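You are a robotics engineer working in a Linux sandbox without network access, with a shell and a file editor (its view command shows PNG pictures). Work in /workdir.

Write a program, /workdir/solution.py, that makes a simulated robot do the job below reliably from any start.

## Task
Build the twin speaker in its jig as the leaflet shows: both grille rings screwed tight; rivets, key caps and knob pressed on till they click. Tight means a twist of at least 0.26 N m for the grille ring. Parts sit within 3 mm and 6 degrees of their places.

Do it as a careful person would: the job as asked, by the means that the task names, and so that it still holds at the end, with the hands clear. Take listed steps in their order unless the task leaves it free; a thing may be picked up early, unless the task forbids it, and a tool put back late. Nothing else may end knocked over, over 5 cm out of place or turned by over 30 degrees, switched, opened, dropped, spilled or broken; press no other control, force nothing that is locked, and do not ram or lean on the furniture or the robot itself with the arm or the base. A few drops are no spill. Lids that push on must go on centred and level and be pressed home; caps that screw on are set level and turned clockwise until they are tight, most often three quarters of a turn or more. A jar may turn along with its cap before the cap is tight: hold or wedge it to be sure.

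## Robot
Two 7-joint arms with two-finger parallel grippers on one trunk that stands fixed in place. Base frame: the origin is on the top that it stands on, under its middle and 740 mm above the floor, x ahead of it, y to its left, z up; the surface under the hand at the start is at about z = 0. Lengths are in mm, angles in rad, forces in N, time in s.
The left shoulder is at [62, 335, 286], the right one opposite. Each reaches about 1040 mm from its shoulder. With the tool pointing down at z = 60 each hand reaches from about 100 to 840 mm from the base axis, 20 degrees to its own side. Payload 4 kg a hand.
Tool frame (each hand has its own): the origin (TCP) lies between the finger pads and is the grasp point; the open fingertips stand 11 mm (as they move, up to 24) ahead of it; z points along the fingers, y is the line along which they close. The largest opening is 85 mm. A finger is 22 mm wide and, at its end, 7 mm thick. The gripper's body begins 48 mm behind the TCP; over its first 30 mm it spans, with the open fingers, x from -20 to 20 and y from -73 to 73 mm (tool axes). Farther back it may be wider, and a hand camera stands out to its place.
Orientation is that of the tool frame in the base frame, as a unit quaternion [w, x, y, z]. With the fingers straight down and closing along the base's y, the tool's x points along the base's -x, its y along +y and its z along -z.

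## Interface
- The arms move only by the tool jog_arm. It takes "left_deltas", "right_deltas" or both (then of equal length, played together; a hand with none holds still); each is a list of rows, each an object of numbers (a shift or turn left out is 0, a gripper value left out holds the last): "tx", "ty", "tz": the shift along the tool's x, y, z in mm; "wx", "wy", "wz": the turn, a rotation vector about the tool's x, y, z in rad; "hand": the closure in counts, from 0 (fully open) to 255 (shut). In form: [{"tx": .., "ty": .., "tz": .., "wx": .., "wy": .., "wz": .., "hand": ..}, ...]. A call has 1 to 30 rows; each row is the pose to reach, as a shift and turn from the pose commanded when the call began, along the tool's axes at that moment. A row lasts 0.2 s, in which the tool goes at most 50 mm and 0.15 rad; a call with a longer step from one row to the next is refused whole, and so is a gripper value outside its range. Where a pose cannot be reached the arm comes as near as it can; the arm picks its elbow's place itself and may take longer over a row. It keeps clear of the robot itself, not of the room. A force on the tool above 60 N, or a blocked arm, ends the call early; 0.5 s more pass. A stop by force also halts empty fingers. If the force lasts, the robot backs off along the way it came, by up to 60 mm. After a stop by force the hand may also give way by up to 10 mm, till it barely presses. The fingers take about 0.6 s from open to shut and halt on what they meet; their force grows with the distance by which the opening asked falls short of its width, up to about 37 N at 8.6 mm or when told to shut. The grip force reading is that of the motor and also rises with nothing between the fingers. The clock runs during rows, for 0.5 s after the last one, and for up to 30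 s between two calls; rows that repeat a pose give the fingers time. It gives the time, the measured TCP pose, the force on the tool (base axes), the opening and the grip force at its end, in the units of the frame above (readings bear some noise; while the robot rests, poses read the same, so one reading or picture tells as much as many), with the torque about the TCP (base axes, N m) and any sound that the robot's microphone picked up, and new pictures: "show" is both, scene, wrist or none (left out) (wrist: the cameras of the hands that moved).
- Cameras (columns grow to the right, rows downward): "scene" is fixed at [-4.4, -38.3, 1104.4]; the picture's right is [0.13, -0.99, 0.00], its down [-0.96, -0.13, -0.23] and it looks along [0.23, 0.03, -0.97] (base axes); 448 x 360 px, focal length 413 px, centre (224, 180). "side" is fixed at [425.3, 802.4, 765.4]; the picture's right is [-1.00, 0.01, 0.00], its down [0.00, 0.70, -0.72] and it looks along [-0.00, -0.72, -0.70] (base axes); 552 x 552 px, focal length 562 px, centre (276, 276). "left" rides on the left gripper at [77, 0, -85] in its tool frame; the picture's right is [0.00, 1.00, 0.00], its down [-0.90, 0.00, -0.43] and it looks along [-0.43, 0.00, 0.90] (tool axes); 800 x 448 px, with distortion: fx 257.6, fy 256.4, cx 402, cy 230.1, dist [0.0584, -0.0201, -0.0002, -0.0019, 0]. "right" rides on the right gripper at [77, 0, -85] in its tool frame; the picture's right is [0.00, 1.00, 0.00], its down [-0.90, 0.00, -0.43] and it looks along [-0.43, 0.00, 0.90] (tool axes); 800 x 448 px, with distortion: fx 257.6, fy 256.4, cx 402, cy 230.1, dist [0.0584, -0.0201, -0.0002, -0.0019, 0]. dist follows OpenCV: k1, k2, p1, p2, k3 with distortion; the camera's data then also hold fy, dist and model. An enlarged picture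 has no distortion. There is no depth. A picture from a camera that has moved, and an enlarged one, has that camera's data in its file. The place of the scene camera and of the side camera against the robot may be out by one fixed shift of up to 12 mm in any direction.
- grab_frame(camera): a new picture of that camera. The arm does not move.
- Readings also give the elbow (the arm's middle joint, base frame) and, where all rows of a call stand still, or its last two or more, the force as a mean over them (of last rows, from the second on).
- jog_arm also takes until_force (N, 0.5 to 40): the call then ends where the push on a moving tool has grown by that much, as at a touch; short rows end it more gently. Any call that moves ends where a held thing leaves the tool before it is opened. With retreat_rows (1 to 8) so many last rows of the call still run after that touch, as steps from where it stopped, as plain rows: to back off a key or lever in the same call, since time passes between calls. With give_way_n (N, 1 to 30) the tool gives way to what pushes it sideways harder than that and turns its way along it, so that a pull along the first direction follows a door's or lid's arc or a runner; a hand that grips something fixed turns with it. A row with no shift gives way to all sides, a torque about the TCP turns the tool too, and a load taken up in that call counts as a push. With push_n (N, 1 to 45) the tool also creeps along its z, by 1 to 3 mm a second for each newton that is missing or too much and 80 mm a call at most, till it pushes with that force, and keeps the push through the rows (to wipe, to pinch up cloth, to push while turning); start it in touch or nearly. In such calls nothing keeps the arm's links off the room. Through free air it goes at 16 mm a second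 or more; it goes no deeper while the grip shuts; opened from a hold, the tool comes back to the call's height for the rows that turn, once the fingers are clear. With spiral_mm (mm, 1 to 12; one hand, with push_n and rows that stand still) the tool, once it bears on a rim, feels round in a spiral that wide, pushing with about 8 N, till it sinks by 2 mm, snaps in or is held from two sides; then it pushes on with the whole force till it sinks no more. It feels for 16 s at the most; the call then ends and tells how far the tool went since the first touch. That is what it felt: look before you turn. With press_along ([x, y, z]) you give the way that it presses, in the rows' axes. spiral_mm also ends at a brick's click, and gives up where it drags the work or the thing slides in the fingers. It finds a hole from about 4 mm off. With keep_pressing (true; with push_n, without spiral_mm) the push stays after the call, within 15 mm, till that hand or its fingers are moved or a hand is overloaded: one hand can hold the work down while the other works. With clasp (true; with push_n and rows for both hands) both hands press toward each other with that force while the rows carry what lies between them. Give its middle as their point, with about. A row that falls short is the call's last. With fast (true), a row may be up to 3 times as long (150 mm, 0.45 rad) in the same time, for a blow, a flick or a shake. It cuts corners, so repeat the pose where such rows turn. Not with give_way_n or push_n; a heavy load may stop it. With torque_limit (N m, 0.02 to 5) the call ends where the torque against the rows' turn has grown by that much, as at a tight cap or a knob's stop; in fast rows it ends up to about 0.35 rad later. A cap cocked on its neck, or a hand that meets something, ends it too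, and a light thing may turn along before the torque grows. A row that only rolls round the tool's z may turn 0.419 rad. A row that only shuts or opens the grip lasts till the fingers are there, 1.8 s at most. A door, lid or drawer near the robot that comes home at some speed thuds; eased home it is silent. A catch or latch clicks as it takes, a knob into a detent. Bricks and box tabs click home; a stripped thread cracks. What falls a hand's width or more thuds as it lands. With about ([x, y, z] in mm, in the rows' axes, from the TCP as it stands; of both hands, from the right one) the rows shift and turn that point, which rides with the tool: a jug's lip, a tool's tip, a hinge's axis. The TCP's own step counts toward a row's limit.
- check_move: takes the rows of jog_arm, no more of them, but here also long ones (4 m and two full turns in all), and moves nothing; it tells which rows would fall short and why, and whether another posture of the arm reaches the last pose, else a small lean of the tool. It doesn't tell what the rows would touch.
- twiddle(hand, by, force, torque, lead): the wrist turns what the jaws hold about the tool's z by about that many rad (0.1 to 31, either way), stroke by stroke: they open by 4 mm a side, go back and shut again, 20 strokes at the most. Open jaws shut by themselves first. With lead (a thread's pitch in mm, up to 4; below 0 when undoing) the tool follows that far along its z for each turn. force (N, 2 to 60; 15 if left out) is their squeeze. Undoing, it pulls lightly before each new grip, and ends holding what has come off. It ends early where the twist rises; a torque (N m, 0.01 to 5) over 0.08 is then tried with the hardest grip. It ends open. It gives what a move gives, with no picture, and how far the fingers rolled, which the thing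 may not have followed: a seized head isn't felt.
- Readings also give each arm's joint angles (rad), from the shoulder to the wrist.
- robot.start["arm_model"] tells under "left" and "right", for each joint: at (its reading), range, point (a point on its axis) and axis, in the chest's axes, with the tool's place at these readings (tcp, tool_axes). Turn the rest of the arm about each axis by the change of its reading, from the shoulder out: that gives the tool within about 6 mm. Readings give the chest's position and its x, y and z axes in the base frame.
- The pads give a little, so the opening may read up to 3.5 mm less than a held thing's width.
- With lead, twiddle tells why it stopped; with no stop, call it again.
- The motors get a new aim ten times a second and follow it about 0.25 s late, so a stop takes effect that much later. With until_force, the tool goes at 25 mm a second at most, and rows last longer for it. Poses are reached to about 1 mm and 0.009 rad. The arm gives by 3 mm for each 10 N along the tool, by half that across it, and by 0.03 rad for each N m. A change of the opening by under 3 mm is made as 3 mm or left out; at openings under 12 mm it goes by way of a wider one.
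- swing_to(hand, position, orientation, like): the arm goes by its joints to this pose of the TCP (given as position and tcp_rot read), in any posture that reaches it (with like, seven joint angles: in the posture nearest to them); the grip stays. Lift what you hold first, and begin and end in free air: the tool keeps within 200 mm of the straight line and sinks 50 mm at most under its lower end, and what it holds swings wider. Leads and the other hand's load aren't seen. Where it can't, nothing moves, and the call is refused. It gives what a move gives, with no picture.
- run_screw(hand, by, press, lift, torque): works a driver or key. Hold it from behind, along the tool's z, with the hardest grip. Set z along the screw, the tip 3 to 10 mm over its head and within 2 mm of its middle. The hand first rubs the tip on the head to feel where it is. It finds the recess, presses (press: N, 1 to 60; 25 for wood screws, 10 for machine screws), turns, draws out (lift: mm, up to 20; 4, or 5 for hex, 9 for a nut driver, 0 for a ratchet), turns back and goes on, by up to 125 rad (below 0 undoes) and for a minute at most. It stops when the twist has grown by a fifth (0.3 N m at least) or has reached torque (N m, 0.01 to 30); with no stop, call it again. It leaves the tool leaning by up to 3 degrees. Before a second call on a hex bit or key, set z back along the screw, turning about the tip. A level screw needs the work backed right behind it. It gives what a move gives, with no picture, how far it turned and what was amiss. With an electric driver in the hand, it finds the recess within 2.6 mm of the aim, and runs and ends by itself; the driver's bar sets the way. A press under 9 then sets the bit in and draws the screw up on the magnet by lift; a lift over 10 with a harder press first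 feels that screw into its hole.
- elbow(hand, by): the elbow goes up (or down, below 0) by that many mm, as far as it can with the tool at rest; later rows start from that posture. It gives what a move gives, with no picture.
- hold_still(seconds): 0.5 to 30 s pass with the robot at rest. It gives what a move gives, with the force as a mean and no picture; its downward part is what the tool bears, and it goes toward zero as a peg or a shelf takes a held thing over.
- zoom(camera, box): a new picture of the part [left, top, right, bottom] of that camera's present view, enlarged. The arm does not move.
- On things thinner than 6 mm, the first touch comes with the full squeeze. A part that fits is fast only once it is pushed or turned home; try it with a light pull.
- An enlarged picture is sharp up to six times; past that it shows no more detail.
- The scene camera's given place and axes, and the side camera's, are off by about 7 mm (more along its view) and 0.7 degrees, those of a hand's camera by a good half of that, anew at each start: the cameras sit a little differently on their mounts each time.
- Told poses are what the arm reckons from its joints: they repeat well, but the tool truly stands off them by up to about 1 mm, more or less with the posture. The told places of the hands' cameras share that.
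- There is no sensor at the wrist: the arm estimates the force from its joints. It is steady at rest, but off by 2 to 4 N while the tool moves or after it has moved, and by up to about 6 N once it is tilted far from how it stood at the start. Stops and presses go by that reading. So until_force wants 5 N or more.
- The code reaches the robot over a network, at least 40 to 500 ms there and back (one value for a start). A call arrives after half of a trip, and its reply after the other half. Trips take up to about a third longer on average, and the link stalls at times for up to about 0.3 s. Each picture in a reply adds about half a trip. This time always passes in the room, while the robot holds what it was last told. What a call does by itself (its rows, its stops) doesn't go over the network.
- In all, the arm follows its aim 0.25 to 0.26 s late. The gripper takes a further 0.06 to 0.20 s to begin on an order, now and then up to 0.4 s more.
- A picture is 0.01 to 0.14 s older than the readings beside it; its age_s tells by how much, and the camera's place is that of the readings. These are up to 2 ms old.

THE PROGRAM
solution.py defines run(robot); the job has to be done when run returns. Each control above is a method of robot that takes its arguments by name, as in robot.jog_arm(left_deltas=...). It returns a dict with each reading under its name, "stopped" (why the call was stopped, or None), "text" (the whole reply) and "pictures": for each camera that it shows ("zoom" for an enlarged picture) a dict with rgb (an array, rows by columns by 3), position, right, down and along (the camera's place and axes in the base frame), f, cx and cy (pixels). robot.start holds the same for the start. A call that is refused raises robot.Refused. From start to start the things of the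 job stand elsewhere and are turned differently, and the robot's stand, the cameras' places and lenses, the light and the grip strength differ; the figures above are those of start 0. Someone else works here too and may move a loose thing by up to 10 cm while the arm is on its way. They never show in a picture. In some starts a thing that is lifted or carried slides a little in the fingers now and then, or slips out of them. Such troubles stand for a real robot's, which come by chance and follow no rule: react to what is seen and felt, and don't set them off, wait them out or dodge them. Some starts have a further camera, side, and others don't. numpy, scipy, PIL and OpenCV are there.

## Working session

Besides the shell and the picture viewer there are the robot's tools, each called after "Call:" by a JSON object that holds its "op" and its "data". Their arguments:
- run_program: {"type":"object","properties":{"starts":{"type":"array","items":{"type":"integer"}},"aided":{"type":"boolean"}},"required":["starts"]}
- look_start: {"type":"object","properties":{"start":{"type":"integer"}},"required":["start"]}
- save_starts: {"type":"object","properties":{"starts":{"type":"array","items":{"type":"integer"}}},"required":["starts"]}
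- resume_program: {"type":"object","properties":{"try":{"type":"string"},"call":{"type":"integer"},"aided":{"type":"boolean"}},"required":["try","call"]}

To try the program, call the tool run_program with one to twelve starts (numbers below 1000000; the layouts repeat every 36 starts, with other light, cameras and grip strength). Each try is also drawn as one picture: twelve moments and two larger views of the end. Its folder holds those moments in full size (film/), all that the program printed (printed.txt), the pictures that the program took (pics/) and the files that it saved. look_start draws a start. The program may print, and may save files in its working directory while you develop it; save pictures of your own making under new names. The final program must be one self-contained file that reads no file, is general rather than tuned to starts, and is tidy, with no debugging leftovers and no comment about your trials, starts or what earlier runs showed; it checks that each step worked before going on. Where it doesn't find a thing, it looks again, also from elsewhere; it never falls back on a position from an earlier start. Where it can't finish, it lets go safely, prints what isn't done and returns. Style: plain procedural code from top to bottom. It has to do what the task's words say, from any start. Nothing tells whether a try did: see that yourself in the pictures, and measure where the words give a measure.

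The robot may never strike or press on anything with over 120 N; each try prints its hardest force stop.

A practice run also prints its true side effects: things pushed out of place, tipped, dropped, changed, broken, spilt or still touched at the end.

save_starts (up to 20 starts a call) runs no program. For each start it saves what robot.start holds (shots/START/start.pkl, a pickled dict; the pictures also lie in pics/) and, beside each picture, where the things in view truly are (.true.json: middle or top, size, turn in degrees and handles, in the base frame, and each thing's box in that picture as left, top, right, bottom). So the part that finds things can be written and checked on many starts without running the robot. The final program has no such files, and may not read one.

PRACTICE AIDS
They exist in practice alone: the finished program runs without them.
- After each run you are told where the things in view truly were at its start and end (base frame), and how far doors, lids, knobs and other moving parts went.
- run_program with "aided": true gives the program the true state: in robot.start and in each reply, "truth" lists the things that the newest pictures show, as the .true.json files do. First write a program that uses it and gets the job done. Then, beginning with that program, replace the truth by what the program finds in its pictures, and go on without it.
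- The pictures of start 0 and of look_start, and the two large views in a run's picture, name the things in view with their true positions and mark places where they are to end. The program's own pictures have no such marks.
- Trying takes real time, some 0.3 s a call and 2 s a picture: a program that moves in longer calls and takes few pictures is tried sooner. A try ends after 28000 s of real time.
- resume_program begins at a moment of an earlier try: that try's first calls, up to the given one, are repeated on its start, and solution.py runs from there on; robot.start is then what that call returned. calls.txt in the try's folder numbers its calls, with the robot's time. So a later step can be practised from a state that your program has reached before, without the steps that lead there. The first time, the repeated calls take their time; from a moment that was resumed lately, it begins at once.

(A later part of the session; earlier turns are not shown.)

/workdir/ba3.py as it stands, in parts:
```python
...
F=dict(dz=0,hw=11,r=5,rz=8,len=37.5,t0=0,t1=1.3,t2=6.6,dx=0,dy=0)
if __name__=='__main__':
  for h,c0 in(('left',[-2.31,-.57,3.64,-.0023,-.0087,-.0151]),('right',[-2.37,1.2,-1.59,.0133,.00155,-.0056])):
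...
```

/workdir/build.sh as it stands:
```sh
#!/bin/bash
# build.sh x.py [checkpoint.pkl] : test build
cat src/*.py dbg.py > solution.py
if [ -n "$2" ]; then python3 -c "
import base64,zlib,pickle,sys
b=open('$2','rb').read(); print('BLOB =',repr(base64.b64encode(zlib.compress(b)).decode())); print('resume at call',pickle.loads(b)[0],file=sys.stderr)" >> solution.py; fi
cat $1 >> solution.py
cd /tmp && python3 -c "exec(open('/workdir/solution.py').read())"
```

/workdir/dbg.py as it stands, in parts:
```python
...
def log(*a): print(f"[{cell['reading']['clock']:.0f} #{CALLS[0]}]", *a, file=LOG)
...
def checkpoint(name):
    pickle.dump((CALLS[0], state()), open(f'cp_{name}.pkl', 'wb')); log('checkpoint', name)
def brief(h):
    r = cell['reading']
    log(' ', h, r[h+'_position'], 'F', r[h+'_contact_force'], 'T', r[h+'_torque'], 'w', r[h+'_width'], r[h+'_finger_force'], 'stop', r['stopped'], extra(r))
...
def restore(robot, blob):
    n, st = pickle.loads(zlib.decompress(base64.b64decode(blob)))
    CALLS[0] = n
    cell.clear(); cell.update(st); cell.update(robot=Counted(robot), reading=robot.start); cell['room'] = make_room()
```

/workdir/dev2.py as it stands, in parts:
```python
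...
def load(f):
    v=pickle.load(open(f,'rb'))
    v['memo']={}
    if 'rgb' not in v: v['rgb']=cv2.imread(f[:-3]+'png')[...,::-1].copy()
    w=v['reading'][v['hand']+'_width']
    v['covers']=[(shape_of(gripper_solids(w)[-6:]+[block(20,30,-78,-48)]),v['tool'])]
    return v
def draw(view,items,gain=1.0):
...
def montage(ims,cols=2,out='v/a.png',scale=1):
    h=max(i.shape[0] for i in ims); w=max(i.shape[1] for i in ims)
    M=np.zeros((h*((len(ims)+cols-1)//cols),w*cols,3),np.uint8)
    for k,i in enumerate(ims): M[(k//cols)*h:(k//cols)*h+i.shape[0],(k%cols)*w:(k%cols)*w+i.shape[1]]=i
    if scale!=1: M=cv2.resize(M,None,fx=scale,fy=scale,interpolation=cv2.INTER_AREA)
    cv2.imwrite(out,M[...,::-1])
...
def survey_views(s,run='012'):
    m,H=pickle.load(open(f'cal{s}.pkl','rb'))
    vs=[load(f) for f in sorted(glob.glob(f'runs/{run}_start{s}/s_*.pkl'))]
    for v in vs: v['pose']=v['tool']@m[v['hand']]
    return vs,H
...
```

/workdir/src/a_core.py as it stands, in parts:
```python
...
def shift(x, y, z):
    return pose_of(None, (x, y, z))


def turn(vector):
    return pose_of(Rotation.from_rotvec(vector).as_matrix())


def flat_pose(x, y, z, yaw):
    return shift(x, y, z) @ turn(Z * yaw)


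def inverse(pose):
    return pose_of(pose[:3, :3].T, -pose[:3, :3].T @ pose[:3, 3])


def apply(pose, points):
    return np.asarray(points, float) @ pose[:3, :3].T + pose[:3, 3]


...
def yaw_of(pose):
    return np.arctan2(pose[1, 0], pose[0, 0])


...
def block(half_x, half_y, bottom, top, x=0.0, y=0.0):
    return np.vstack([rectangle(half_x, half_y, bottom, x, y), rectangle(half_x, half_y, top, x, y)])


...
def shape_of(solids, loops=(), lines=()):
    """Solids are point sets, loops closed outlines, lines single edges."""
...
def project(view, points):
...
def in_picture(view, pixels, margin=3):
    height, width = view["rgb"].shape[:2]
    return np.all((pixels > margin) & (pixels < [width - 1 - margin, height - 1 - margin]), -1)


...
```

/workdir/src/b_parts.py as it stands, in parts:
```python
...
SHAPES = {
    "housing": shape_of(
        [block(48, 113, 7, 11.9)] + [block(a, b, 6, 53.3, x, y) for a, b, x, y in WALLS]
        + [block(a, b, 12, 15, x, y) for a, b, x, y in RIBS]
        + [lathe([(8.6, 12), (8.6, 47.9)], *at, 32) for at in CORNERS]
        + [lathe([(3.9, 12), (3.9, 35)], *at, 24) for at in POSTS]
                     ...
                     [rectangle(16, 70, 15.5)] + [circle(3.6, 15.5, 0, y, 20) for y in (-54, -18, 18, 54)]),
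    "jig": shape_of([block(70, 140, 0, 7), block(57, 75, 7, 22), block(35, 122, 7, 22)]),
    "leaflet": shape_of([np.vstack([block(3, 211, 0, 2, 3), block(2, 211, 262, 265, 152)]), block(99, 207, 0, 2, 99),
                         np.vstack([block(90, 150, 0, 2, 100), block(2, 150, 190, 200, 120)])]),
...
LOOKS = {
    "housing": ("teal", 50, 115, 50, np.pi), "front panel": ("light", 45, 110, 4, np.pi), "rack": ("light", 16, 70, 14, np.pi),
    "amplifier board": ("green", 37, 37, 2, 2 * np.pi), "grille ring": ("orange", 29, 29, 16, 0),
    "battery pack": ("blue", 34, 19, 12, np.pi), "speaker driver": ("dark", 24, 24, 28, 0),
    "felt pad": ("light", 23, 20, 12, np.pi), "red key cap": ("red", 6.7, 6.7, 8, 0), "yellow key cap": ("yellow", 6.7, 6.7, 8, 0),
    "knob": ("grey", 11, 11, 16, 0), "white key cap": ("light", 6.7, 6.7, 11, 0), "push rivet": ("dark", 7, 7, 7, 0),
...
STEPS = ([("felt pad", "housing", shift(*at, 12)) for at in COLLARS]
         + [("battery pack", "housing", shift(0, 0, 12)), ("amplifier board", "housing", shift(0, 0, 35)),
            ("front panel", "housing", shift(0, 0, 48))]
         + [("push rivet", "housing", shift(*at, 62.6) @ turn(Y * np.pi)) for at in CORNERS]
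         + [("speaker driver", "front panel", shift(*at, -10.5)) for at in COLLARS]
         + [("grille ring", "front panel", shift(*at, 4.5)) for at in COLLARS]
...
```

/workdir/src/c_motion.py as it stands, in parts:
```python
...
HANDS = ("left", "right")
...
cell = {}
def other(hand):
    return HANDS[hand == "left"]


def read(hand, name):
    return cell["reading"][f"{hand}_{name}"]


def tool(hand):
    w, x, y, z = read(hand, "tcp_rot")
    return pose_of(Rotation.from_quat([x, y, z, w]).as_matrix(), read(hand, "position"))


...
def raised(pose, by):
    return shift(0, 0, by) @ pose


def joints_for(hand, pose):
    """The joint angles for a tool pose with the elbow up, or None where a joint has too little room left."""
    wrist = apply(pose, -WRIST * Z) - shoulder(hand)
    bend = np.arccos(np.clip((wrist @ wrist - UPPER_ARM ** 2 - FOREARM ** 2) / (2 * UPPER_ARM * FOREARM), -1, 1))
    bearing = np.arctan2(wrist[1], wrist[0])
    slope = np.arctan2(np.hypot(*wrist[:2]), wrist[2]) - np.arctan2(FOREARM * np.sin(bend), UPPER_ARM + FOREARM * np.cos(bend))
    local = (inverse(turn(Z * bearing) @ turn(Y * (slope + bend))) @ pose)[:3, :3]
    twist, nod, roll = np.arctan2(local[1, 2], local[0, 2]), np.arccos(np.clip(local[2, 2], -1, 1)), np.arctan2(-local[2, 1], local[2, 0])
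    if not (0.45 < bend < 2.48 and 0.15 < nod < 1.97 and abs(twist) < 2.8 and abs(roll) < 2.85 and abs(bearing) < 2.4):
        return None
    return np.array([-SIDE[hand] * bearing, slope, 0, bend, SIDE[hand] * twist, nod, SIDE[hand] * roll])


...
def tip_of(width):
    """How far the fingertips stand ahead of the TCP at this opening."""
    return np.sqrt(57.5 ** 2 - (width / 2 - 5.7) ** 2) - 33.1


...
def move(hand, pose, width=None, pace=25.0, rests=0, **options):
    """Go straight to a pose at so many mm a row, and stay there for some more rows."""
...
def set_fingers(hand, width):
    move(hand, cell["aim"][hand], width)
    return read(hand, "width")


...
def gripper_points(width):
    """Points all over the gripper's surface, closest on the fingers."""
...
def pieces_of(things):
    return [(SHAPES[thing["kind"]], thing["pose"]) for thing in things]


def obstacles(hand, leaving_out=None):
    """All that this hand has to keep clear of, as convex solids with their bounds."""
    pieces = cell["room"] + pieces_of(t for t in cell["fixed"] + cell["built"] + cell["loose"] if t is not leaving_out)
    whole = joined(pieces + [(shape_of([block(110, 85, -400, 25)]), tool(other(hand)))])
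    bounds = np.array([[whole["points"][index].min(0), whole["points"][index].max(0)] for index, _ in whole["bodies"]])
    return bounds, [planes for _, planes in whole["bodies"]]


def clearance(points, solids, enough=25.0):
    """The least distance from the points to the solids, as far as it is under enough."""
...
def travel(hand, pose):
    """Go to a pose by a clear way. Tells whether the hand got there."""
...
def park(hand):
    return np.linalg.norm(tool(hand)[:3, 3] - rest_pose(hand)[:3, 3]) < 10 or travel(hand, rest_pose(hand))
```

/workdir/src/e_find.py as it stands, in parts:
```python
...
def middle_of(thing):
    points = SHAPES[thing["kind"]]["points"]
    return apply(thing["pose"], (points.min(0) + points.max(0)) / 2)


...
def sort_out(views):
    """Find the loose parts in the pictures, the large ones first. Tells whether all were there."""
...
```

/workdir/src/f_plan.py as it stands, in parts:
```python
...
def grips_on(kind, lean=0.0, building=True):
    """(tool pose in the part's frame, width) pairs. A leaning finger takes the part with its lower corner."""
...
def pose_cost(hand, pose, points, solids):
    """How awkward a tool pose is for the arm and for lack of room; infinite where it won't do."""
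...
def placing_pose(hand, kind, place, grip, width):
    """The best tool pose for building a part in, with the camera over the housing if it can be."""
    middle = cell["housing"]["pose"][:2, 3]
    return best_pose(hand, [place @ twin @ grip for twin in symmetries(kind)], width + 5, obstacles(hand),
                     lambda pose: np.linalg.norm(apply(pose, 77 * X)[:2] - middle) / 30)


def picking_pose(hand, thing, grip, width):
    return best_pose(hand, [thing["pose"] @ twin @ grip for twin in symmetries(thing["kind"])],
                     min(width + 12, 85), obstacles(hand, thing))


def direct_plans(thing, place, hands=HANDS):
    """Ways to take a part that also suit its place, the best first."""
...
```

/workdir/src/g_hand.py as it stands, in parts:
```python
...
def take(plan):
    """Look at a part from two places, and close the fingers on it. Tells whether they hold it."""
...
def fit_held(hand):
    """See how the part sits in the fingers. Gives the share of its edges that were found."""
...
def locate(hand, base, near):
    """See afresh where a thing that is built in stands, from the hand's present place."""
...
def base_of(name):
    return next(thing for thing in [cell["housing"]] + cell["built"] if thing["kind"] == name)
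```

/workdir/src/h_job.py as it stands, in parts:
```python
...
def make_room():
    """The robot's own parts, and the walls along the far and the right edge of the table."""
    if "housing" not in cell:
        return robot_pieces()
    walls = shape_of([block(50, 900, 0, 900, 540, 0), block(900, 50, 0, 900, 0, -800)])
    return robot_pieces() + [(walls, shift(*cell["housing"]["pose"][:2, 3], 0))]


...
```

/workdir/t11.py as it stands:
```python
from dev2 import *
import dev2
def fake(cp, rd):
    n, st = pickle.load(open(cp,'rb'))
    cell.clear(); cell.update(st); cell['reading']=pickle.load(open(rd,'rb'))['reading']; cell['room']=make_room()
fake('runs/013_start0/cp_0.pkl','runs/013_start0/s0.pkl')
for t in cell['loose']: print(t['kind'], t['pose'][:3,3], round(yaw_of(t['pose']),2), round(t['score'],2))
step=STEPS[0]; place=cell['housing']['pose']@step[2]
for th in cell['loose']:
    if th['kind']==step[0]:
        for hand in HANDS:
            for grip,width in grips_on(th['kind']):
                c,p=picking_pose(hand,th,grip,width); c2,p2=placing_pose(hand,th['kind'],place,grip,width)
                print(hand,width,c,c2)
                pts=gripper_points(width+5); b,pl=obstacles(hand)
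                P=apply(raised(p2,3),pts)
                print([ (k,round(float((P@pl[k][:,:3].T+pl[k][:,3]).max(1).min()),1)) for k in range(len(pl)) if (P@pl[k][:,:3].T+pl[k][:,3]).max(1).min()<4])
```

```bash
cd /workdir && python3 - <<'EOF'
import re
p='src/b_parts.py'; s=open(p).read()
s=s.replace('''    "jig": shape_of([block(70, 140, 0, 7), block(57, 75, 7, 22), block(35, 122, 7, 22)]),
''','''    "jig": shape_of([block(70, 140, 0, 7)] + [block(4, 75, 7, 22, s * 53.5) for s in (1, -1)]
                    + [block(35, 4, 7, 22, 0, s * 118.5) for s in (1, -1)]),
''')
open(p,'w').write(s)
p='src/c_motion.py'; s=open(p).read()
s=s.replace("0.45 < bend < 2.48","0.45 < bend < 2.5")
open(p,'w').write(s)
EOF
cat >> t11.py <<'EOF'
print('---- all steps')
for step in STEPS:
    kind,on,seat=step
    place=base_of(on)['pose']@seat
    for hand in HANDS:
        for grip,width in (grips_on(kind)[::2] if kind!='push rivet' else [(turn(Z*0)@shift(0,0,7.5-tip_of(14)),14)]):
            c,p=placing_pose(hand,kind,place,grip,width)
            print(kind,hand,width,round(c,1),round(clearance(apply(raised(p,3),gripper_points(width+5)),obstacles(hand)),1), round(clearance(apply(raised(p,0),gripper_points(width+5)),obstacles(hand)),1), p[:3,3],round(yaw_of(p),2))
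    cell['built'].append({'kind':kind,'pose':place})
EOF
python3 t11.py | sed -n '19,200p'
```

```text
left 46 inf 8.714658958868963
[]
left 46 inf 8.714658958868963
[]
left 40 inf 12.121086487375026
[]
left 40 inf 12.121086487375026
[]
right 46 inf 10.21616284633591
[]
right 46 inf 10.216162846335909
[]
right 40 inf 11.901293301818775
[]
right 40 inf 11.901293301818775
[]
left 46 inf 8.714658958868963
[]
left 46 inf 8.714658958868963
[]
left 40 inf 12.121086487375026
[]
left 40 inf 12.121086487375026
[]
right 46 3.0391424466419257 10.21616284633591
[]
right 46 3.0391424466419257 10.216162846335909
[]
right 40 3.590863810009393 11.901293301818775
[]
right 40 3.590863810009393 11.901293301818775
[]
---- all steps
felt pad left 46 8.7 5.1 3.4 [309.62  57.64  39.28] -1.57
felt pad left 40 12.1 4.9 3.2 [309.62  57.64  40.14] -0.0
felt pad right 46 10.2 5.1 3.4 [309.62  57.64  39.28] -1.57
felt pad right 40 11.9 4.9 3.2 [309.62  57.64  40.14] -0.0
felt pad left 46 10.2 5.1 3.4 [309.6  -78.36  39.28] 1.57
felt pad left 40 25.1 1.9 1.9 [309.6  -78.36  40.14] -0.0
felt pad right 46 8.8 5.1 3.4 [309.6  -78.36  39.28] 1.57
felt pad right 40 25.4 1.9 1.9 [309.6  -78.36  40.14] -0.0
battery pack left 38 12.7 4.6 2.7 [316.61 -10.36  39.88] 3.14
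battery pack left 68 inf 0 0 [309.61 -10.36  34.  ] -1.57
battery pack right 38 12.8 4.6 2.7 [316.61 -10.36  39.88] 3.14
battery pack right 68 inf 0 0 [309.61 -10.36  34.  ] -1.57
amplifier board left 52 9.3 7.7 5.9 [311.61 -10.36  65.24] 3.14
amplifier board left 53.8 8.4 7.1 7.1 [309.61 -10.36  64.89] -1.57
amplifier board right 52 9.4 7.7 5.9 [311.61 -10.36  65.24] 3.14
amplifier board right 53.8 10.2 7.1 7.1 [309.61 -10.36  64.89] -1.57
front panel left 49 8.7 8.1 7.8 [309.6  -78.36  74.48] -0.0
front panel right 49 8.9 8.1 7.8 [309.6  -78.36  74.48] -0.0
push rivet left 14 9.8 4.9 1.9 [345.62  90.64  79.53] -1.83
push rivet right 14 11.6 4.9 1.9 [345.62  90.64  79.53] -1.57
push rivet left 14 9.8 4.9 1.9 [273.62  90.65  79.53] -1.31
push rivet right 14 10.7 4.9 1.9 [273.62  90.65  79.53] -1.05
push rivet left 14 10.7 4.9 1.9 [ 273.6  -111.35   79.53] 1.05
push rivet right 14 9.9 4.9 1.9 [ 273.6  -111.35   79.53] 1.31
push rivet left 14 11.6 4.9 1.9 [ 345.6  -111.36   79.53] 1.57
push rivet right 14 9.9 4.9 1.9 [ 345.6  -111.36   79.53] 1.83
speaker driver left 48 8.4 5.2 2.2 [309.62  57.64  83.75] -1.57
speaker driver right 48 10.0 5.2 2.2 [309.62  57.64  83.75] -1.57
speaker driver left 48 10.0 5.2 2.2 [309.6  -78.36  83.75] 1.57
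speaker driver right 48 8.5 5.2 2.2 [309.6  -78.36  83.75] 1.57
grille ring left 58 6.5 7.0 7.0 [309.62  57.64  81.01] -1.57
grille ring right 58 8.0 7.1 7.1 [309.62  57.64  81.01] -1.31
grille ring left 58 8.0 7.1 7.1 [309.6  -78.36  81.01] 1.31
grille ring right 58 6.6 7.0 7.0 [309.6  -78.36  81.01] 1.57
red key cap left 13.3 9.1 5.7 2.7 [293.61   7.65  82.94] -1.31
red key cap right 13.3 10.2 5.7 2.7 [293.61   7.65  82.94] 1.31
white key cap left 13.3 11.0 4.9 2.7 [293.61 -10.35  82.94] -1.57
white key cap right 13.3 11.1 4.9 2.7 [293.61 -10.35  82.94] 1.57
yellow key cap left 13.3 11.6 4.9 2.7 [293.61 -28.35  82.94] -1.57
yellow key cap right 13.3 10.6 4.9 2.7 [293.61 -28.35  82.94] 1.57
knob left 21.9 8.7 7.4 4.4 [321.61 -10.36  84.2 ] -0.0
knob right 21.9 8.7 7.4 4.4 [321.61 -10.36  84.2 ] -0.0
```

```bash
cd /workdir && cat >> src/f_plan.py <<'EOF'


def free_places(kind, solids):
    """Poses on the table for a part, the roomiest and nearest to the housing first."""
    size, middle = np.hypot(*LOOKS[kind][1:3]), cell["housing"]["pose"][:3, 3]
    spots = [(x, y) for x in range(200, 640, 25) for y in middle[1] + np.arange(-450, 451, 25)]
    costs = [np.hypot(x - 400, y - middle[1]) / 12 - clearance(np.array([[x, y, 5.0]]), solids, size + 55) for x, y in spots]
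    return [flat_pose(*spots[k], 0, yaw) for k in np.argsort(costs)[:40] for yaw in np.arange(8) * np.pi / 4]


def moving_plan(thing, suits):
    """A way to take a part, leaning if need be, and a free place for it that suits. None where there is none."""
    for lean in (0, 0.3, 0.45, 0.62):
        plans = []
        for hand in HANDS:
            for grip, width in grips_on(thing["kind"], lean, False) + (grips_on(thing["kind"], -lean, False) if lean else []):
                cost, pose = picking_pose(hand, thing, grip, width)
                plans.append({"cost": cost, "hand": hand, "thing": thing, "grip": inverse(thing["pose"]) @ pose, "width": width})
        for plan in sorted((plan for plan in plans if plan["cost"] < np.inf), key=lambda plan: plan["cost"])[:2]:
            solids, points = obstacles(plan["hand"]), gripper_points(min(plan["width"] + 12, 85))
            for place in free_places(thing["kind"], solids):
                if pose_cost(plan["hand"], place @ plan["grip"], points, solids) < 9 and suits(dict(thing, pose=place)):
                    return dict(plan, place=place)
    return None
EOF
cat > x3.py <<'EOF'
def set_down(hand, place):
    held = cell['held'][hand]
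    goal = place @ inverse(held['grip'])
    log('set down', place[:3,3], travel(hand, raised(goal, 25))); brief(hand)
    move(hand, raised(goal, 4), pace=10)
    move(hand, raised(goal, -4), pace=1, until_force=6); log('touch', (inverse(goal) @ tool(hand))[:3, 3]); brief(hand)
    set_fingers(hand, min(held['width'] + 12, 85)); brief(hand)
    cell['loose'].append({'kind': held['kind'], 'pose': place}); cell['held'][hand] = None
    move(hand, raised(goal, 45))
def simple_place(hand, step):
    kind, on, seat = step
    base = base_of(on); held = cell['held'][hand]
    cost, pose = placing_pose(hand, kind, base['pose'] @ seat, inverse(held['grip']), held['width'])
    twin = inverse(base['pose'] @ seat) @ pose @ held['grip']
    up = max(62 - (base['pose'] @ seat)[2, 3], 22)
    log('place cost', cost, travel(hand, raised(pose, up))); brief(hand)
    fit_held(hand); locate(hand, base, (base['pose'] @ seat)[:3, 3])
    goal = base['pose'] @ seat @ twin @ inverse(held['grip'])
    move(hand, raised(goal, 14), pace=10); log('above', (inverse(raised(goal, 14)) @ tool(hand))[:3, 3])
    move(hand, raised(goal, -4), pace=1, until_force=6); log('touch', (inverse(goal) @ tool(hand))[:3, 3]); brief(hand)
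    set_fingers(hand, held['width'] + 5); brief(hand)
    thing = {'kind': kind, 'pose': base['pose'] @ seat}
    cell['held'][hand] = None; cell['built'].append(thing)
    move(hand, raised(goal, up + 15), pace=10); brief(hand)
    locate(hand, thing, thing['pose'][:3, 3])
def do_step(step):
    place = base_of(step[1])['pose'] @ step[2]
    for attempt in range(3):
        t = time.process_time()
        things = [th for th in cell['loose'] if th['kind'] == step[0]]
        plans = sorted((p for th in things for p in direct_plans(th, place)), key=lambda p: p['cost'])
        log('plans', [(p['hand'], round(p['cost'], 1), p['width']) for p in plans], time.process_time() - t)
        if plans:
            hand = plans[0]['hand']; park(other(hand))
            if take(plans[0]):
                simple_place(hand, step); checkpoint(len(cell['built'])); return True
        else:
            plan = moving_plan(things[0], lambda th: direct_plans(th, place))
            log('moving', plan['hand'], plan['cost'], plan['grip'][:3, 2], time.process_time() - t)
            park(other(plan['hand']))
            if take(plan): set_down(plan['hand'], plan['place'])
def run(robot):
    restore(robot, BLOB)
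    for step in STEPS[:5]:
        if not do_step(step): return
EOF
./build.sh x3.py runs/013_start0/cp_0.pkl
```

```text
resume at call 42
```

Call:
{"op": "resume_program", "data": {"try": "013_start0", "call": 42}}

```text
start 0: the program ran to its end; ended at 134 s after 9 calls; force stops 0; side effects: none; picture: runs/014_start0/film.png
truly, at the start (base frame, mm): battery pack middle [297.0, 313.0, 10.0], turned -171.0 degrees; felt pad middle [266.0, 193.0, 8.0], turned -100.0 degrees; felt pad middle [294.0, 420.0, 8.0], turned -179.0 degrees; amplifier board middle [450.0, 133.0, 15.0], turned -14.0 degrees; front panel middle [546.0, 370.0, 7.0], turned 32.0 degrees; speaker driver middle [417.0, -44.0, 17.0], turned -75.0 degrees; speaker driver middle [500.0, -112.0, 17.0], turned -98.0 degrees; grille ring middle [557.0, -287.0, 10.0], turned -39.0 degrees; grille ring middle [406.0, -303.0, 10.0], turned -127.0 degrees; push rivet middle [390.0, -213.0, 12.0], turned -45.0 degrees; push rivet middle [516.0, -182.0, 12.0], turned -54.0 degrees; push rivet middle [567.0, -392.0, 12.0], turned -92.0 degrees; push rivet middle [199.0, -321.0, 12.0], turned 57.0 degrees; red key cap middle [479.0, -234.0, 6.0], turned -27.0 degrees; white key cap middle [503.0, 59.0, 6.0], turned 39.0 degrees; yellow key cap middle [244.0, -188.0, 6.0], turned -67.0 degrees
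truly, at the end (base frame, mm): battery pack middle [297.0, 313.0, 10.0], turned -171.0 degrees; felt pad middle [289.0, 239.0, 8.0], turned -98.0 degrees; felt pad middle [294.0, 420.0, 8.0], turned -179.0 degrees; amplifier board middle [450.0, 133.0, 15.0], turned -14.0 degrees; front panel middle [546.0, 370.0, 7.0], turned 32.0 degrees; speaker driver middle [417.0, -44.0, 17.0], turned -75.0 degrees; speaker driver middle [500.0, -112.0, 17.0], turned -98.0 degrees; grille ring middle [557.0, -287.0, 10.0], turned -39.0 degrees; grille ring middle [406.0, -303.0, 10.0], turned -127.0 degrees; push rivet middle [390.0, -213.0, 12.0], turned -45.0 degrees; push rivet middle [516.0, -182.0, 12.0], turned -54.0 degrees; push rivet middle [567.0, -392.0, 12.0], turned -92.0 degrees; push rivet middle [199.0, -321.0, 12.0], turned 57.0 degrees; red key cap middle [479.0, -234.0, 6.0], turned -27.0 degrees; white key cap middle [503.0, 59.0, 6.0], turned 39.0 degrees; yellow key cap middle [244.0, -188.0, 6.0], turned -67.0 degrees
```

```bash
cd /workdir && cat runs/014_start0/log.txt | cut -c1-400; tail -12 runs/014_start0/calls.txt
```

```text
[120 #42] plans [('right', 13.3, 46), ('right', 13.3, 46), ('right', 15.5, 40), ('right', 15.5, 40)] 0.18565307600000003
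[125 #44] look1 felt pad 1.0 [-0.84 -0.37  0.  ]
[128 #46] look2 felt pad 0.5 0.0 [-0.    0.01  0.18] [265.8  192.71   0.18]
[128 #46] plans [('right', 13.3, 46), ('right', 13.3, 46), ('right', 15.5, 40), ('right', 15.5, 40)] 0.1683073610000001
[131 #49] look1 felt pad 0.0 [8.17 7.88 0.  ]
[131 #49] plans [('right', 13.3, 46), ('right', 13.3, 46), ('right', 15.5, 40), ('right', 15.5, 40)] 0.180582083
[133 #51] look1 felt pad 0.0 [7.8  7.41 0.  ]
40 108.4 s swing_to
41 108.8 s zoom
42 120.0 s swing_to
43 125.0 s swing_to
44 125.4 s zoom
45 127.7 s jog_arm
46 128.0 s zoom
47 129.4 s jog_arm
48 131.1 s swing_to
49 131.4 s zoom
50 133.4 s swing_to
51 133.8 s zoom
```

```bash
cd /workdir && cat >> src/h_job.py <<'EOF'


def survey():
    """Look the whole table over again."""
    views = []
    for hand in HANDS:
        park(other(hand))
        views += survey_views(hand, [(330, 330), (600, 330), (560, 60), (330, 60)], 430)
    return sort_out(views)
EOF
python3 - <<'EOF'
p='x3.py'; s=open(p).read()
s=s.replace("checkpoint(len(cell['built'])); return True\n","checkpoint(len(cell['built'])); return True\n            set_fingers(hand, 85); survey()\n")
s=s.replace("            if take(plan): set_down(plan['hand'], plan['place'])\n","            if take(plan): set_down(plan['hand'], plan['place'])\n            else: survey()\n")
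s=s.replace("range(3)","range(5)")
open(p,'w').write(s)
EOF
./build.sh x3.py runs/013_start0/cp_0.pkl
```

```text
resume at call 42
```

Call:
{"op": "resume_program", "data": {"try": "013_start0", "call": 42}}

```text
start 0: the program ran to its end; ended at 404 s after 139 calls; force stops 0; side effects: none; picture: runs/015_start0/film.png
truly, at the start (base frame, mm): battery pack middle [297.0, 313.0, 10.0], turned -171.0 degrees; felt pad middle [266.0, 193.0, 8.0], turned -100.0 degrees; felt pad middle [294.0, 420.0, 8.0], turned -179.0 degrees; amplifier board middle [450.0, 133.0, 15.0], turned -14.0 degrees; front panel middle [546.0, 370.0, 7.0], turned 32.0 degrees; speaker driver middle [417.0, -44.0, 17.0], turned -75.0 degrees; speaker driver middle [500.0, -112.0, 17.0], turned -98.0 degrees; grille ring middle [557.0, -287.0, 10.0], turned -39.0 degrees; grille ring middle [406.0, -303.0, 10.0], turned -127.0 degrees; push rivet middle [390.0, -213.0, 12.0], turned -45.0 degrees; push rivet middle [516.0, -182.0, 12.0], turned -54.0 degrees; push rivet middle [567.0, -392.0, 12.0], turned -92.0 degrees; push rivet middle [199.0, -321.0, 12.0], turned 57.0 degrees; red key cap middle [479.0, -234.0, 6.0], turned -27.0 degrees; white key cap middle [503.0, 59.0, 6.0], turned 39.0 degrees; yellow key cap middle [244.0, -188.0, 6.0], turned -67.0 degrees
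truly, at the end (base frame, mm): battery pack middle [310.0, -10.0, 22.0], turned 89.0 degrees; felt pad middle [310.0, 58.0, 20.0], turned 90.0 degrees; felt pad middle [310.0, -79.0, 20.0], turned 90.0 degrees; amplifier board middle [310.0, -11.0, 50.0], turned -90.0 degrees; front panel middle [309.0, -10.0, 55.0], turned 90.0 degrees; speaker driver middle [417.0, -44.0, 17.0], turned -75.0 degrees; speaker driver middle [500.0, -112.0, 17.0], turned -98.0 degrees; grille ring middle [557.0, -287.0, 10.0], turned -39.0 degrees; grille ring middle [406.0, -303.0, 10.0], turned -127.0 degrees; push rivet middle [390.0, -213.0, 12.0], turned -45.0 degrees; push rivet middle [516.0, -182.0, 12.0], turned -54.0 degrees; push rivet middle [567.0, -392.0, 12.0], turned -92.0 degrees; push rivet middle [199.0, -321.0, 12.0], turned 57.0 degrees; red key cap middle [479.0, -234.0, 6.0], turned -27.0 degrees; white key cap middle [503.0, 59.0, 6.0], turned 39.0 degrees; yellow key cap middle [244.0, -188.0, 6.0], turned -67.0 degrees
```

```bash
cd /workdir && cat runs/015_start0/log.txt | cut -c1-330
```

```text
[120 #42] plans [('right', 13.3, 46), ('right', 13.3, 46), ('right', 15.5, 40), ('right', 15.5, 40)] 0.20687169299999997
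[125 #44] look1 felt pad 1.0 [-0.51 -0.46  0.  ]
[128 #46] look2 felt pad 0.51 0.0 [0.   0.01 0.45] [266.14 192.63   0.45]
[164 #66] survey [('front panel', [545.0, 371.0, 6.0], 0.9), ('rack', [450.0, -95.0, 8.0], 0.77), ('amplifier board', [450.0, 134.0, 14.0], 0.93), ('grille ring', [556.0, -287.0, 10.0], 0.98), ('grille ring', [407.0, -303.0, 10.0], 0.95), ('battery pack', [297.0, 313.0, 10.0], 0.97), ('speaker driver', [417.0, -43.0, 16.0], 0.87
[164 #66] plans [('right', 13.7, 46), ('right', 13.7, 46), ('right', 21.6, 40), ('right', 21.6, 40)] 0.1773658469999999
[174 #68] look1 felt pad 0.97 [-0.72 -0.38  0.  ]
[177 #70] look2 felt pad 1.0 1.0 [ 0.16 -0.06  1.22] [289.12 238.37   1.22]
[180 #71] down None [0.14 0.06 0.35]
[180 #71]   right [289.2, 238.5, 28.1] F [1.2, -0.4, 1.3] T [0.11, 0.06, 0.22] w 57.1 0.0 stop None []
[182 #72]   right [289.4, 239.0, 29.7] F [1.0, 0.3, 2.9] T [-0.16, 0.16, 0.16] w 26.9 36.9 stop None []
[183 #73]   right [288.9, 238.3, 58.3] F [0.6, -0.2, 1.0] T [0.0, 0.0, -0.03] w 26.4 36.6 stop None []
[195 #76] place cost 10.950493573066003 True
[195 #76]   right [309.4, 57.0, 88.3] F [-1.0, -0.9, 1.4] T [0.17, -0.31, 0.35] w 26.4 36.8 stop None []
[195 #77] held loose 0.3 [ 2.91 -0.83 -0.22] [ 0.42 -1.01 -4.06]
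[195 #77] held tight 0.01 [-0.05 -0.02  0.  ] [-0.    0.01 -0.67]
[195 #78] locate housing 0.84 [ 0.06  0.16 -0.25] [-0.01 -0.01 -0.09] [309.67 -10.19  -0.21]
[198 #79] above [-0.09 -0.04  0.28]
[198 #80]    >> jog_arm stopped in row 16 (right hand): the force on the tool changed by as much as was asked; the commanded pose now lies on the row's line, as far along as the tool got ["right joints allow a turn about the tool's z of", 'stopped in row 16 (right hand)'] ["stopped in row 16 (right hand): the force on the tool c
[202 #80] touch [ 0.01 -0.34 -3.12]
[202 #80]   right [310.0, 57.6, 41.8] F [0.6, -2.0, 2.8] T [0.15, 0.04, 0.22] w 26.4 36.9 stop stopped in row 16 (right hand): the force on the tool changed by as much as was asked; the commanded pose now lies on the row's line, as far along as the tool got ["stopped in row 16 (right hand): the force on the tool changed by as mu
[203 #81]   right [310.0, 57.6, 41.7] F [0.7, -1.7, 1.9] T [0.15, 0.04, 0.25] w 50.3 0.1 stop None []
[206 #82]   right [309.3, 57.2, 103.1] F [-0.1, -0.7, -0.1] T [-0.03, -0.07, -0.01] w 50.3 0.0 stop None []
[206 #83] locate felt pad 0.88 [ 0.24 -0.09 -0.2 ] [ 0.    0.01 -0.39] [309.92  57.71  11.6 ]
[206 #83] checkpoint 1
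[206 #83] plans [] 0.06174008200000003
[206 #83] moving left 3.347554021915594 [ 0.    0.3  -0.96] 0.4661249300000012
[219 #86] look1 felt pad 0.95 [-0.55 -0.27  0.  ]
[221 #88] look2 felt pad 1.0 0.95 [0.02 0.03 0.  ] [294.26 419.53   0.  ]
[224 #89] down None [-0.21 -0.05 -0.27]
[224 #89]   left [302.9, 419.7, 25.2] F [-0.9, 2.6, 2.1] T [-0.6, -0.27, 0.18] w 57.1 0.1 stop None []
[226 #90]   left [303.3, 419.5, 25.9] F [0.2, 1.3, 2.7] T [-0.67, -0.29, 0.31] w 26.9 37.2 stop None []
[227 #91]   left [302.9, 419.6, 54.8] F [-1.0, 2.5, -1.7] T [-0.68, -0.31, 0.07] w 26.9 36.8 stop None []
[234 #94] set down [350.   214.81   0.  ] True
[234 #94]   left [350.0, 223.7, 49.9] F [-0.3, 0.6, -1.0] T [-0.04, 0.06, -0.01] w 26.9 37.1 stop None []
[236 #96]    >> jog_arm stopped in row 7 (left hand): the force on the tool changed by as much as was asked; the commanded pose now lies on the row's line, as far along as the tool got ["left joints allow a turn about the tool's z of", 'stopped in row 7 (left hand)'] ["stopped in row 7 (left hand): the force on the tool changed 
[238 #96] touch [-0.26  0.6  -0.66]
[238 #96]   left [350.6, 223.4, 25.9] F [0.8, 3.9, -0.6] T [-0.81, -0.23, -0.04] w 26.9 36.8 stop stopped in row 7 (left hand): the force on the tool changed by as much as was asked; the commanded pose now lies on the row's line, as far along as the tool got ["stopped in row 7 (left hand): the force on the tool changed by as muc
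[239 #97]   left [350.4, 223.3, 25.9] F [0.7, 3.8, -1.4] T [-0.83, -0.2, -0.05] w 57.6 0.0 stop None []
[241 #98] plans [('left', 14.2, 46), ('left', 14.2, 46), ('left', 28.7, 40), ('left', 28.7, 40)] 0.1512951539999996
[248 #100] look1 felt pad 1.0 [ 0.62 -1.    0.  ]
[251 #102] look2 felt pad 0.78 0.56 [ 0.01 -0.01  0.39] [350.62 213.8    0.39]
[254 #103] down None [ 0.   -0.18  0.32]
[254 #103]   left [350.8, 213.8, 27.3] F [-0.5, 2.1, 1.1] T [-0.4, -0.26, 0.08] w 57.6 0.1 stop None []
[256 #104]   left [351.1, 214.0, 28.2] F [-1.2, 1.2, 0.7] T [-0.23, -0.45, 0.03] w 26.9 34.0 stop None []
[257 #105]   left [350.3, 214.3, 57.6] F [0.6, 1.2, -1.3] T [-0.34, 0.07, -0.23] w 26.9 33.6 stop None []
[272 #108] place cost 10.909224388190555 True
[272 #108]   left [310.0, -78.6, 89.1] F [-0.2, 1.0, 0.0] T [-0.33, -0.12, -0.11] w 26.9 33.9 stop None []
[272 #109] held loose 0.51 [ 0.83 -0.1   0.79] [-1.1   5.1   4.45]
[272 #109] held tight 0.35 [ 1.22  0.05 -0.  ] [-0.01 -0.48  4.44]
[272 #110] locate housing 0.9 [ 0.76 -0.23  0.23] [0.01 0.05 0.5 ] [310.43 -10.42   0.02]
[274 #111] above [ 0.05 -0.4   0.23]
[274 #112]    >> jog_arm stopped in row 15 (left hand): the force on the tool changed by as much as was asked; the commanded pose now lies on the row's line, as far along as the tool got ["left joints allow a turn about the tool's z of", 'stopped in row 15 (left hand)'] ["stopped in row 15 (left hand): the force on the tool chan
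[278 #112] touch [-0.24  0.09 -2.87]
[278 #112]   left [310.5, -79.9, 41.8] F [-0.4, 2.4, -1.2] T [-0.56, -0.06, -0.01] w 26.9 33.7 stop stopped in row 15 (left hand): the force on the tool changed by as much as was asked; the commanded pose now lies on the row's line, as far along as the tool got ["stopped in row 15 (left hand): the force on the tool changed by as
[280 #113]   left [310.5, -79.9, 41.7] F [-0.1, 2.3, -1.0] T [-0.58, -0.03, -0.01] w 50.8 0.2 stop None []
[282 #114]   left [310.2, -79.6, 104.4] F [-1.0, 1.3, 0.0] T [-0.32, -0.16, -0.01] w 50.8 0.0 stop None []
[282 #115] locate felt pad 1.0 [-0.27 -0.43 -0.34] [0.   0.01 0.15] [310.18 -78.85  11.68]
[282 #115] checkpoint 2
[282 #115] plans [] 0.05883014600000003
[282 #115] moving left 3.4268916812971257 [ 0.    0.3  -0.96] 1.4146326890000012
[292 #117] look1 battery pack 1.0 [-0.6   0.05  0.  ]
[294 #119] look2 battery pack 0.89 0.93 [-0.12  0.16 -0.67] [296.69 312.89  -0.67]
[298 #120] down None [-0.15  0.32 -0.12]
[298 #120]   left [303.9, 313.7, 19.8] F [0.2, 3.2, 0.8] T [-0.58, -0.09, 0.32] w 79.6 0.1 stop None []
[299 #121]   left [303.8, 313.6, 20.0] F [0.7, 3.3, 1.4] T [-0.62, -0.09, 0.35] w 68.0 36.6 stop None []
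[301 #122]   left [303.3, 314.4, 50.2] F [1.7, 1.8, 0.6] T [-0.52, 0.18, 0.03] w 68.0 36.9 stop None []
[307 #125] set down [375.   439.58   0.  ] True
[307 #125]   left [374.4, 432.1, 44.9] F [-1.2, 0.9, -1.3] T [-0.19, 0.04, -0.15] w 68.0 36.5 stop None []
[308 #127]    >> jog_arm stopped in row 8 (left hand): the force on the tool changed by as much as was asked; the commanded pose now lies on the row's line, as far along as the tool got ["left joints allow a turn about the tool's z of", 'stopped in row 8 (left hand)'] ["stopped in row 8 (left hand): the force on the tool changed
[311 #127] touch [ 0.3  -0.1   0.51]
[311 #127]   left [375.1, 432.2, 19.9] F [0.7, 1.5, 0.2] T [-0.27, 0.0, -0.15] w 68.0 36.9 stop stopped in row 8 (left hand): the force on the tool changed by as much as was asked; the commanded pose now lies on the row's line, as far along as the tool got ["stopped in row 8 (left hand): the force on the tool changed by as much 
[312 #128]   left [375.1, 432.1, 19.8] F [0.5, 1.4, -0.1] T [-0.27, -0.06, -0.15] w 80.1 0.0 stop None []
[313 #129] plans [('left', 15.3, 38), ('left', 16.2, 38)] 0.14133802299999942
[317 #132] look1 battery pack 0.98 [ 0.15 -0.36  0.  ]
[320 #134] look2 battery pack 0.95 0.94 [-0.08  0.01  0.45] [375.07 439.23   0.45]
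[323 #135] down None [ 0.13 -0.3   0.29]
[323 #135]   left [382.2, 439.5, 28.0] F [-1.9, 1.4, 1.2] T [-0.29, -0.31, -0.18] w 50.0 0.1 stop None []
[325 #136]   left [382.3, 439.5, 28.0] F [-2.0, 1.7, 1.6] T [-0.32, -0.33, -0.18] w 38.1 36.5 stop None []
[326 #137]   left [381.9, 438.8, 58.4] F [1.3, 2.1, -1.6] T [-0.5, 0.03, -0.08] w 38.1 36.5 stop None []
[334 #140] place cost 11.724718608273111 True
[334 #140]   left [317.8, -10.1, 89.2] F [0.9, 1.8, -2.1] T [-0.53, 0.09, 0.15] w 38.1 36.3 stop None []
[334 #141] held loose 0.41 [0.54 0.75 0.21] [-1.18  4.97 -2.53]
[334 #141] held tight 0.46 [0.5  0.24 0.01] [ -0.04   0.11 -26.95]
[334 #142] locate housing 0.83 [-0.56  0.6  -0.44] [0.01 0.06 0.08] [309.87  -9.82  -0.42]
[337 #143] above [ 0.28 -0.67  0.34]
[337 #144]    >> jog_arm stopped in row 11 (left hand): the force on the tool changed by as much as was asked; the commanded pose now lies on the row's line, as far along as the tool got ["left joints allow a turn about the tool's z of", 'stopped in row 11 (left hand)'] ["stopped in row 11 (left hand): the force on the tool chan
[340 #144] touch [ 0.39  0.14 -6.16]
[340 #144]   left [316.9, -9.7, 45.3] F [1.6, 1.2, 2.8] T [-0.27, 0.23, 0.04] w 38.1 36.6 stop stopped in row 11 (left hand): the force on the tool changed by as much as was asked; the commanded pose now lies on the row's line, as far along as the tool got ["stopped in row 11 (left hand): the force on the tool changed by as much
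[341 #145]   left [316.8, -9.7, 45.3] F [1.6, 1.4, 2.0] T [-0.36, 0.16, 0.03] w 43.2 0.0 stop None []
[343 #146]   left [315.8, -9.8, 104.3] F [-1.2, 2.5, 1.3] T [-0.5, -0.28, -0.15] w 43.2 0.1 stop None []
[343 #147] locate battery pack 0.95 [-0.23  0.41  0.29] [-0.01  0.02 -2.08] [309.63  -9.41  11.87]
[343 #147] checkpoint 3
[343 #147] plans [('left', 11.3, 53.8), ('left', 12.1, 52), ('left', 12.7, 52)] 0.0879816929999997
[347 #149] look1 amplifier board 0.95 [0.15 0.19 0.  ]
[349 #151] look2 amplifier board 0.96 0.97 [ 0.   -0.14 -0.15] [450.26 133.59  -0.15]
[353 #152] down None [-0.35  0.08 -0.7 ]
[353 #152]   left [449.9, 133.6, 30.4] F [0.2, 1.5, 0.6] T [-0.3, -0.01, -0.09] w 65.3 0.1 stop None []
[354 #153]   left [450.2, 133.5, 30.8] F [-0.4, 1.6, 3.1] T [-0.32, -0.03, -0.09] w 54.1 36.7 stop None []
[356 #154]   left [450.3, 133.5, 59.8] F [-1.7, 2.3, -0.6] T [-0.43, -0.4, 0.08] w 54.1 36.7 stop None []
[362 #157] place cost 8.091714673691602 True
[362 #157]   left [309.8, -9.2, 92.4] F [0.2, 1.4, 0.5] T [-0.33, -0.2, -0.06] w 54.1 36.8 stop None []
[362 #158] held loose 0.97 [-0.23  0.01 -0.18] [0.93 2.56 1.64]
[362 #158] held tight 0.96 [-0.33  0.04 -0.02] [-0.01  0.97  1.58]
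[362 #159] locate housing 0.93 [ 0.37 -0.26  0.  ] [-0.02 -0.01 -0.73] [310.24 -10.08  -0.42]
[365 #160] above [0.43 0.58 0.31]
[365 #161]    >> jog_arm stopped in row 18 (left hand): the force on the tool changed by as much as was asked; the commanded pose now lies on the row's line, as far along as the tool got ["left joints allow a turn about the tool's z of", 'stopped in row 18 (left hand)'] ["stopped in row 18 (left hand): the force on the tool chan
[369 #161] touch [ 0.12  0.28 -0.59]
[369 #161]   left [310.0, -10.2, 65.7] F [0.7, 1.6, 0.6] T [-0.28, 0.24, -0.13] w 54.1 36.0 stop stopped in row 18 (left hand): the force on the tool changed by as much as was asked; the commanded pose now lies on the row's line, as far along as the tool got ["stopped in row 18 (left hand): the force on the tool changed by as mu
[370 #162]   left [310.0, -10.2, 65.6] F [0.7, 1.4, 0.1] T [-0.27, 0.19, -0.13] w 58.8 0.1 stop None []
[372 #163]   left [310.8, -10.5, 108.0] F [-0.4, 1.3, 0.8] T [-0.22, -0.32, 0.15] w 58.8 0.0 stop None []
[372 #164] locate amplifier board 0.94 [ 0.05 -0.2   0.91] [ 0.02  0.11 -1.82] [310.29 -10.28  35.49]
[372 #164] checkpoint 4
[372 #164] plans [('left', 11.9, 49), ('left', 12.2, 49)] 0.05018400099999987
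[376 #166] look1 front panel 0.78 [0.68 0.49 0.  ]
[379 #168] look2 front panel 0.74 0.67 [-0.09 -0.08  0.32] [546.06 371.26   0.32]
[382 #169] down None [ 0.21 -0.22  0.16]
[382 #169]   left [488.8, 335.0, 26.6] F [-0.7, 2.3, 1.3] T [-0.56, -0.22, 0.04] w 62.1 0.1 stop None []
[384 #170]   left [488.8, 335.0, 26.9] F [-0.4, 1.8, 1.6] T [-0.43, 0.06, -0.09] w 48.5 37.1 stop None []
[386 #171]   left [488.4, 335.1, 57.3] F [0.0, 1.6, -1.6] T [-0.19, -0.13, -0.1] w 48.5 36.7 stop None []
[395 #174] place cost 8.677169386567561 True
[395 #174]   left [310.4, -78.5, 95.6] F [-0.2, 2.1, -1.8] T [-0.53, -0.27, -0.13] w 48.5 37.0 stop None []
[395 #175] held loose 0.38 [ 0.53 -0.01  0.44] [-0.48 -1.74 16.2 ]
[395 #175] held tight 0.34 [0.68 0.01 0.01] [-0.08  0.23 14.79]
[395 #176] locate housing 0.66 [-0.1   0.08  0.01] [-0.    0.   -2.27] [310.14 -10.    -0.41]
[397 #177] above [-0.3  -0.11 -0.03]
[397 #178]    >> jog_arm stopped in row 11 (left hand): the force on the tool changed by as much as was asked; the commanded pose now lies on the row's line, as far along as the tool got ["left joints allow a turn about the tool's z of", 'stopped in row 11 (left hand)'] ["stopped in row 11 (left hand): the force on the tool chan
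[400 #178] touch [ 1.13 -0.2  -7.63]
[400 #178]   left [310.6, -77.8, 81.5] F [-0.2, 2.0, 1.0] T [-0.34, -0.15, -0.1] w 48.5 36.4 stop stopped in row 11 (left hand): the force on the tool changed by as much as was asked; the commanded pose now lies on the row's line, as far along as the tool got ["stopped in row 11 (left hand): the force on the tool changed by as m
[402 #179]   left [309.3, -78.1, 81.6] F [-1.7, 0.0, -0.5] T [-0.14, -0.4, -0.12] w 53.6 0.0 stop None []
[404 #180]   left [309.8, -78.7, 111.6] F [-0.9, 1.2, 2.0] T [-0.21, -0.29, -0.15] w 53.6 0.2 stop None []
[404 #181] locate front panel 0.65 [-0.98 -0.89 -0.26] [0.05 0.01 1.  ] [309.16 -10.89  47.33]
[404 #181] checkpoint 5
```

View /workdir/runs/015_start0/film.png

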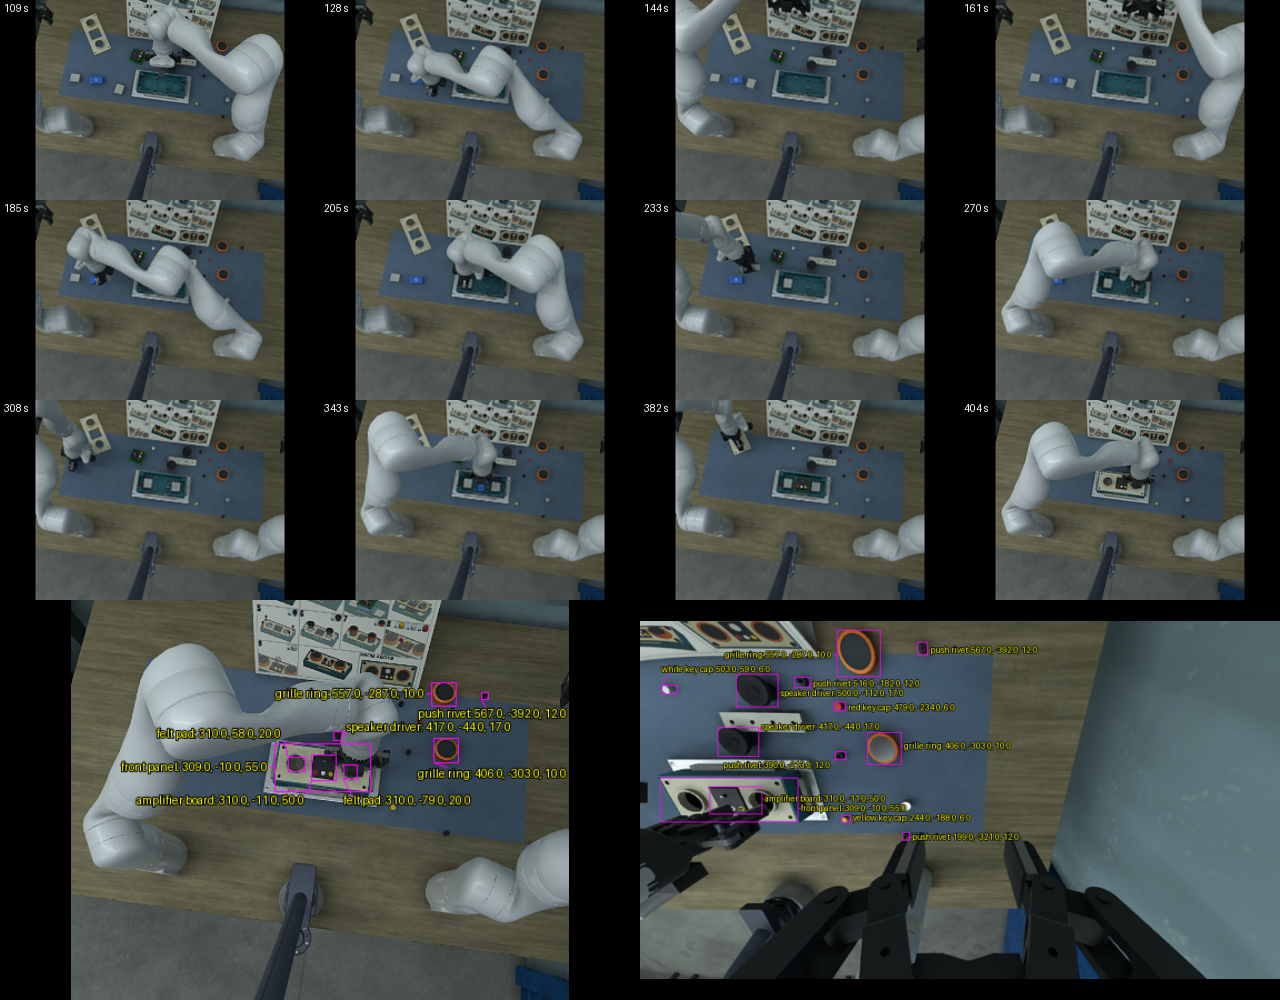

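```bash
cd /workdir && cat > sh.py <<'EOF'
import sys
from dev2 import *
def setup(v):
    cell.clear(); cell.update(v['state']); cell['reading']=v['reading']; cell['room']=make_room()
def show(run,names,cols=2,scale=1,over=True,gain=1.0):
    ims=[]
    for n in names:
        v=load(f'runs/{run}/{n}.pkl'); setup(v)
        items=[]
        if over:
            for h in HANDS:
                if cell['held'][h]: items.append((SHAPES[cell['held'][h]['kind']],tool(h)@cell['held'][h]['grip']))
            if over==2: items+=pieces_of([cell['housing']]+cell['built']+[t for t in cell['loose'] if in_picture(v,project(v,middle_of(t)))])
        im=draw(v,items,gain); cv2.putText(im,n,(5,20),0,0.7,(255,255,0),2); ims.append(im)
    montage(ims,cols,scale=scale)
if __name__=='__main__':
    import glob,os
    run=os.path.basename(glob.glob(f'runs/{sys.argv[1]}*')[0])
    show(run,sys.argv[5:],int(sys.argv[2]),1 if int(sys.argv[2])<3 else 0.66,int(sys.argv[3]),float(sys.argv[4]))
EOF
ls runs/015_start0 | tr '\n' ' '; python3 sh.py 015 2 1 1.2 held0 held2 held3 held4 base2 base4
```

```text
base0.pkl base0.png base1.pkl base1.png base1_2.pkl base1_2.png base2.pkl base2.png base2_2.pkl base2_2.png base3.pkl base3.png base3_2.pkl base3_2.png base4.pkl base4.png base4_2.pkl base4_2.png base5.pkl base5.png calls.txt cp_1.pkl cp_2.pkl cp_3.pkl cp_4.pkl cp_5.pkl film film.png held0.pkl held0.png held1.pkl held1.png held2.pkl held2.png held3.pkl held3.png held4.pkl held4.png log.txt pics printed.txt solution.py take0a.pkl take0a.png take0a_2.pkl take0a_2.png take0b.pkl take0b.png take0b_2.pkl take0b_2.png take1a.pkl take1a.png take1a_2.pkl take1a_2.png take1b.pkl take1b.png take1b_2.pkl take1b_2.png take2a.pkl take2a.png take2a_2.pkl take2a_2.png take2b.pkl take2b.png take2b_2.pkl take2b_2.png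 take3a.pkl take3a.png take3b.pkl take3b.png take4a.pkl take4a.png take4b.pkl take4b.png 
```

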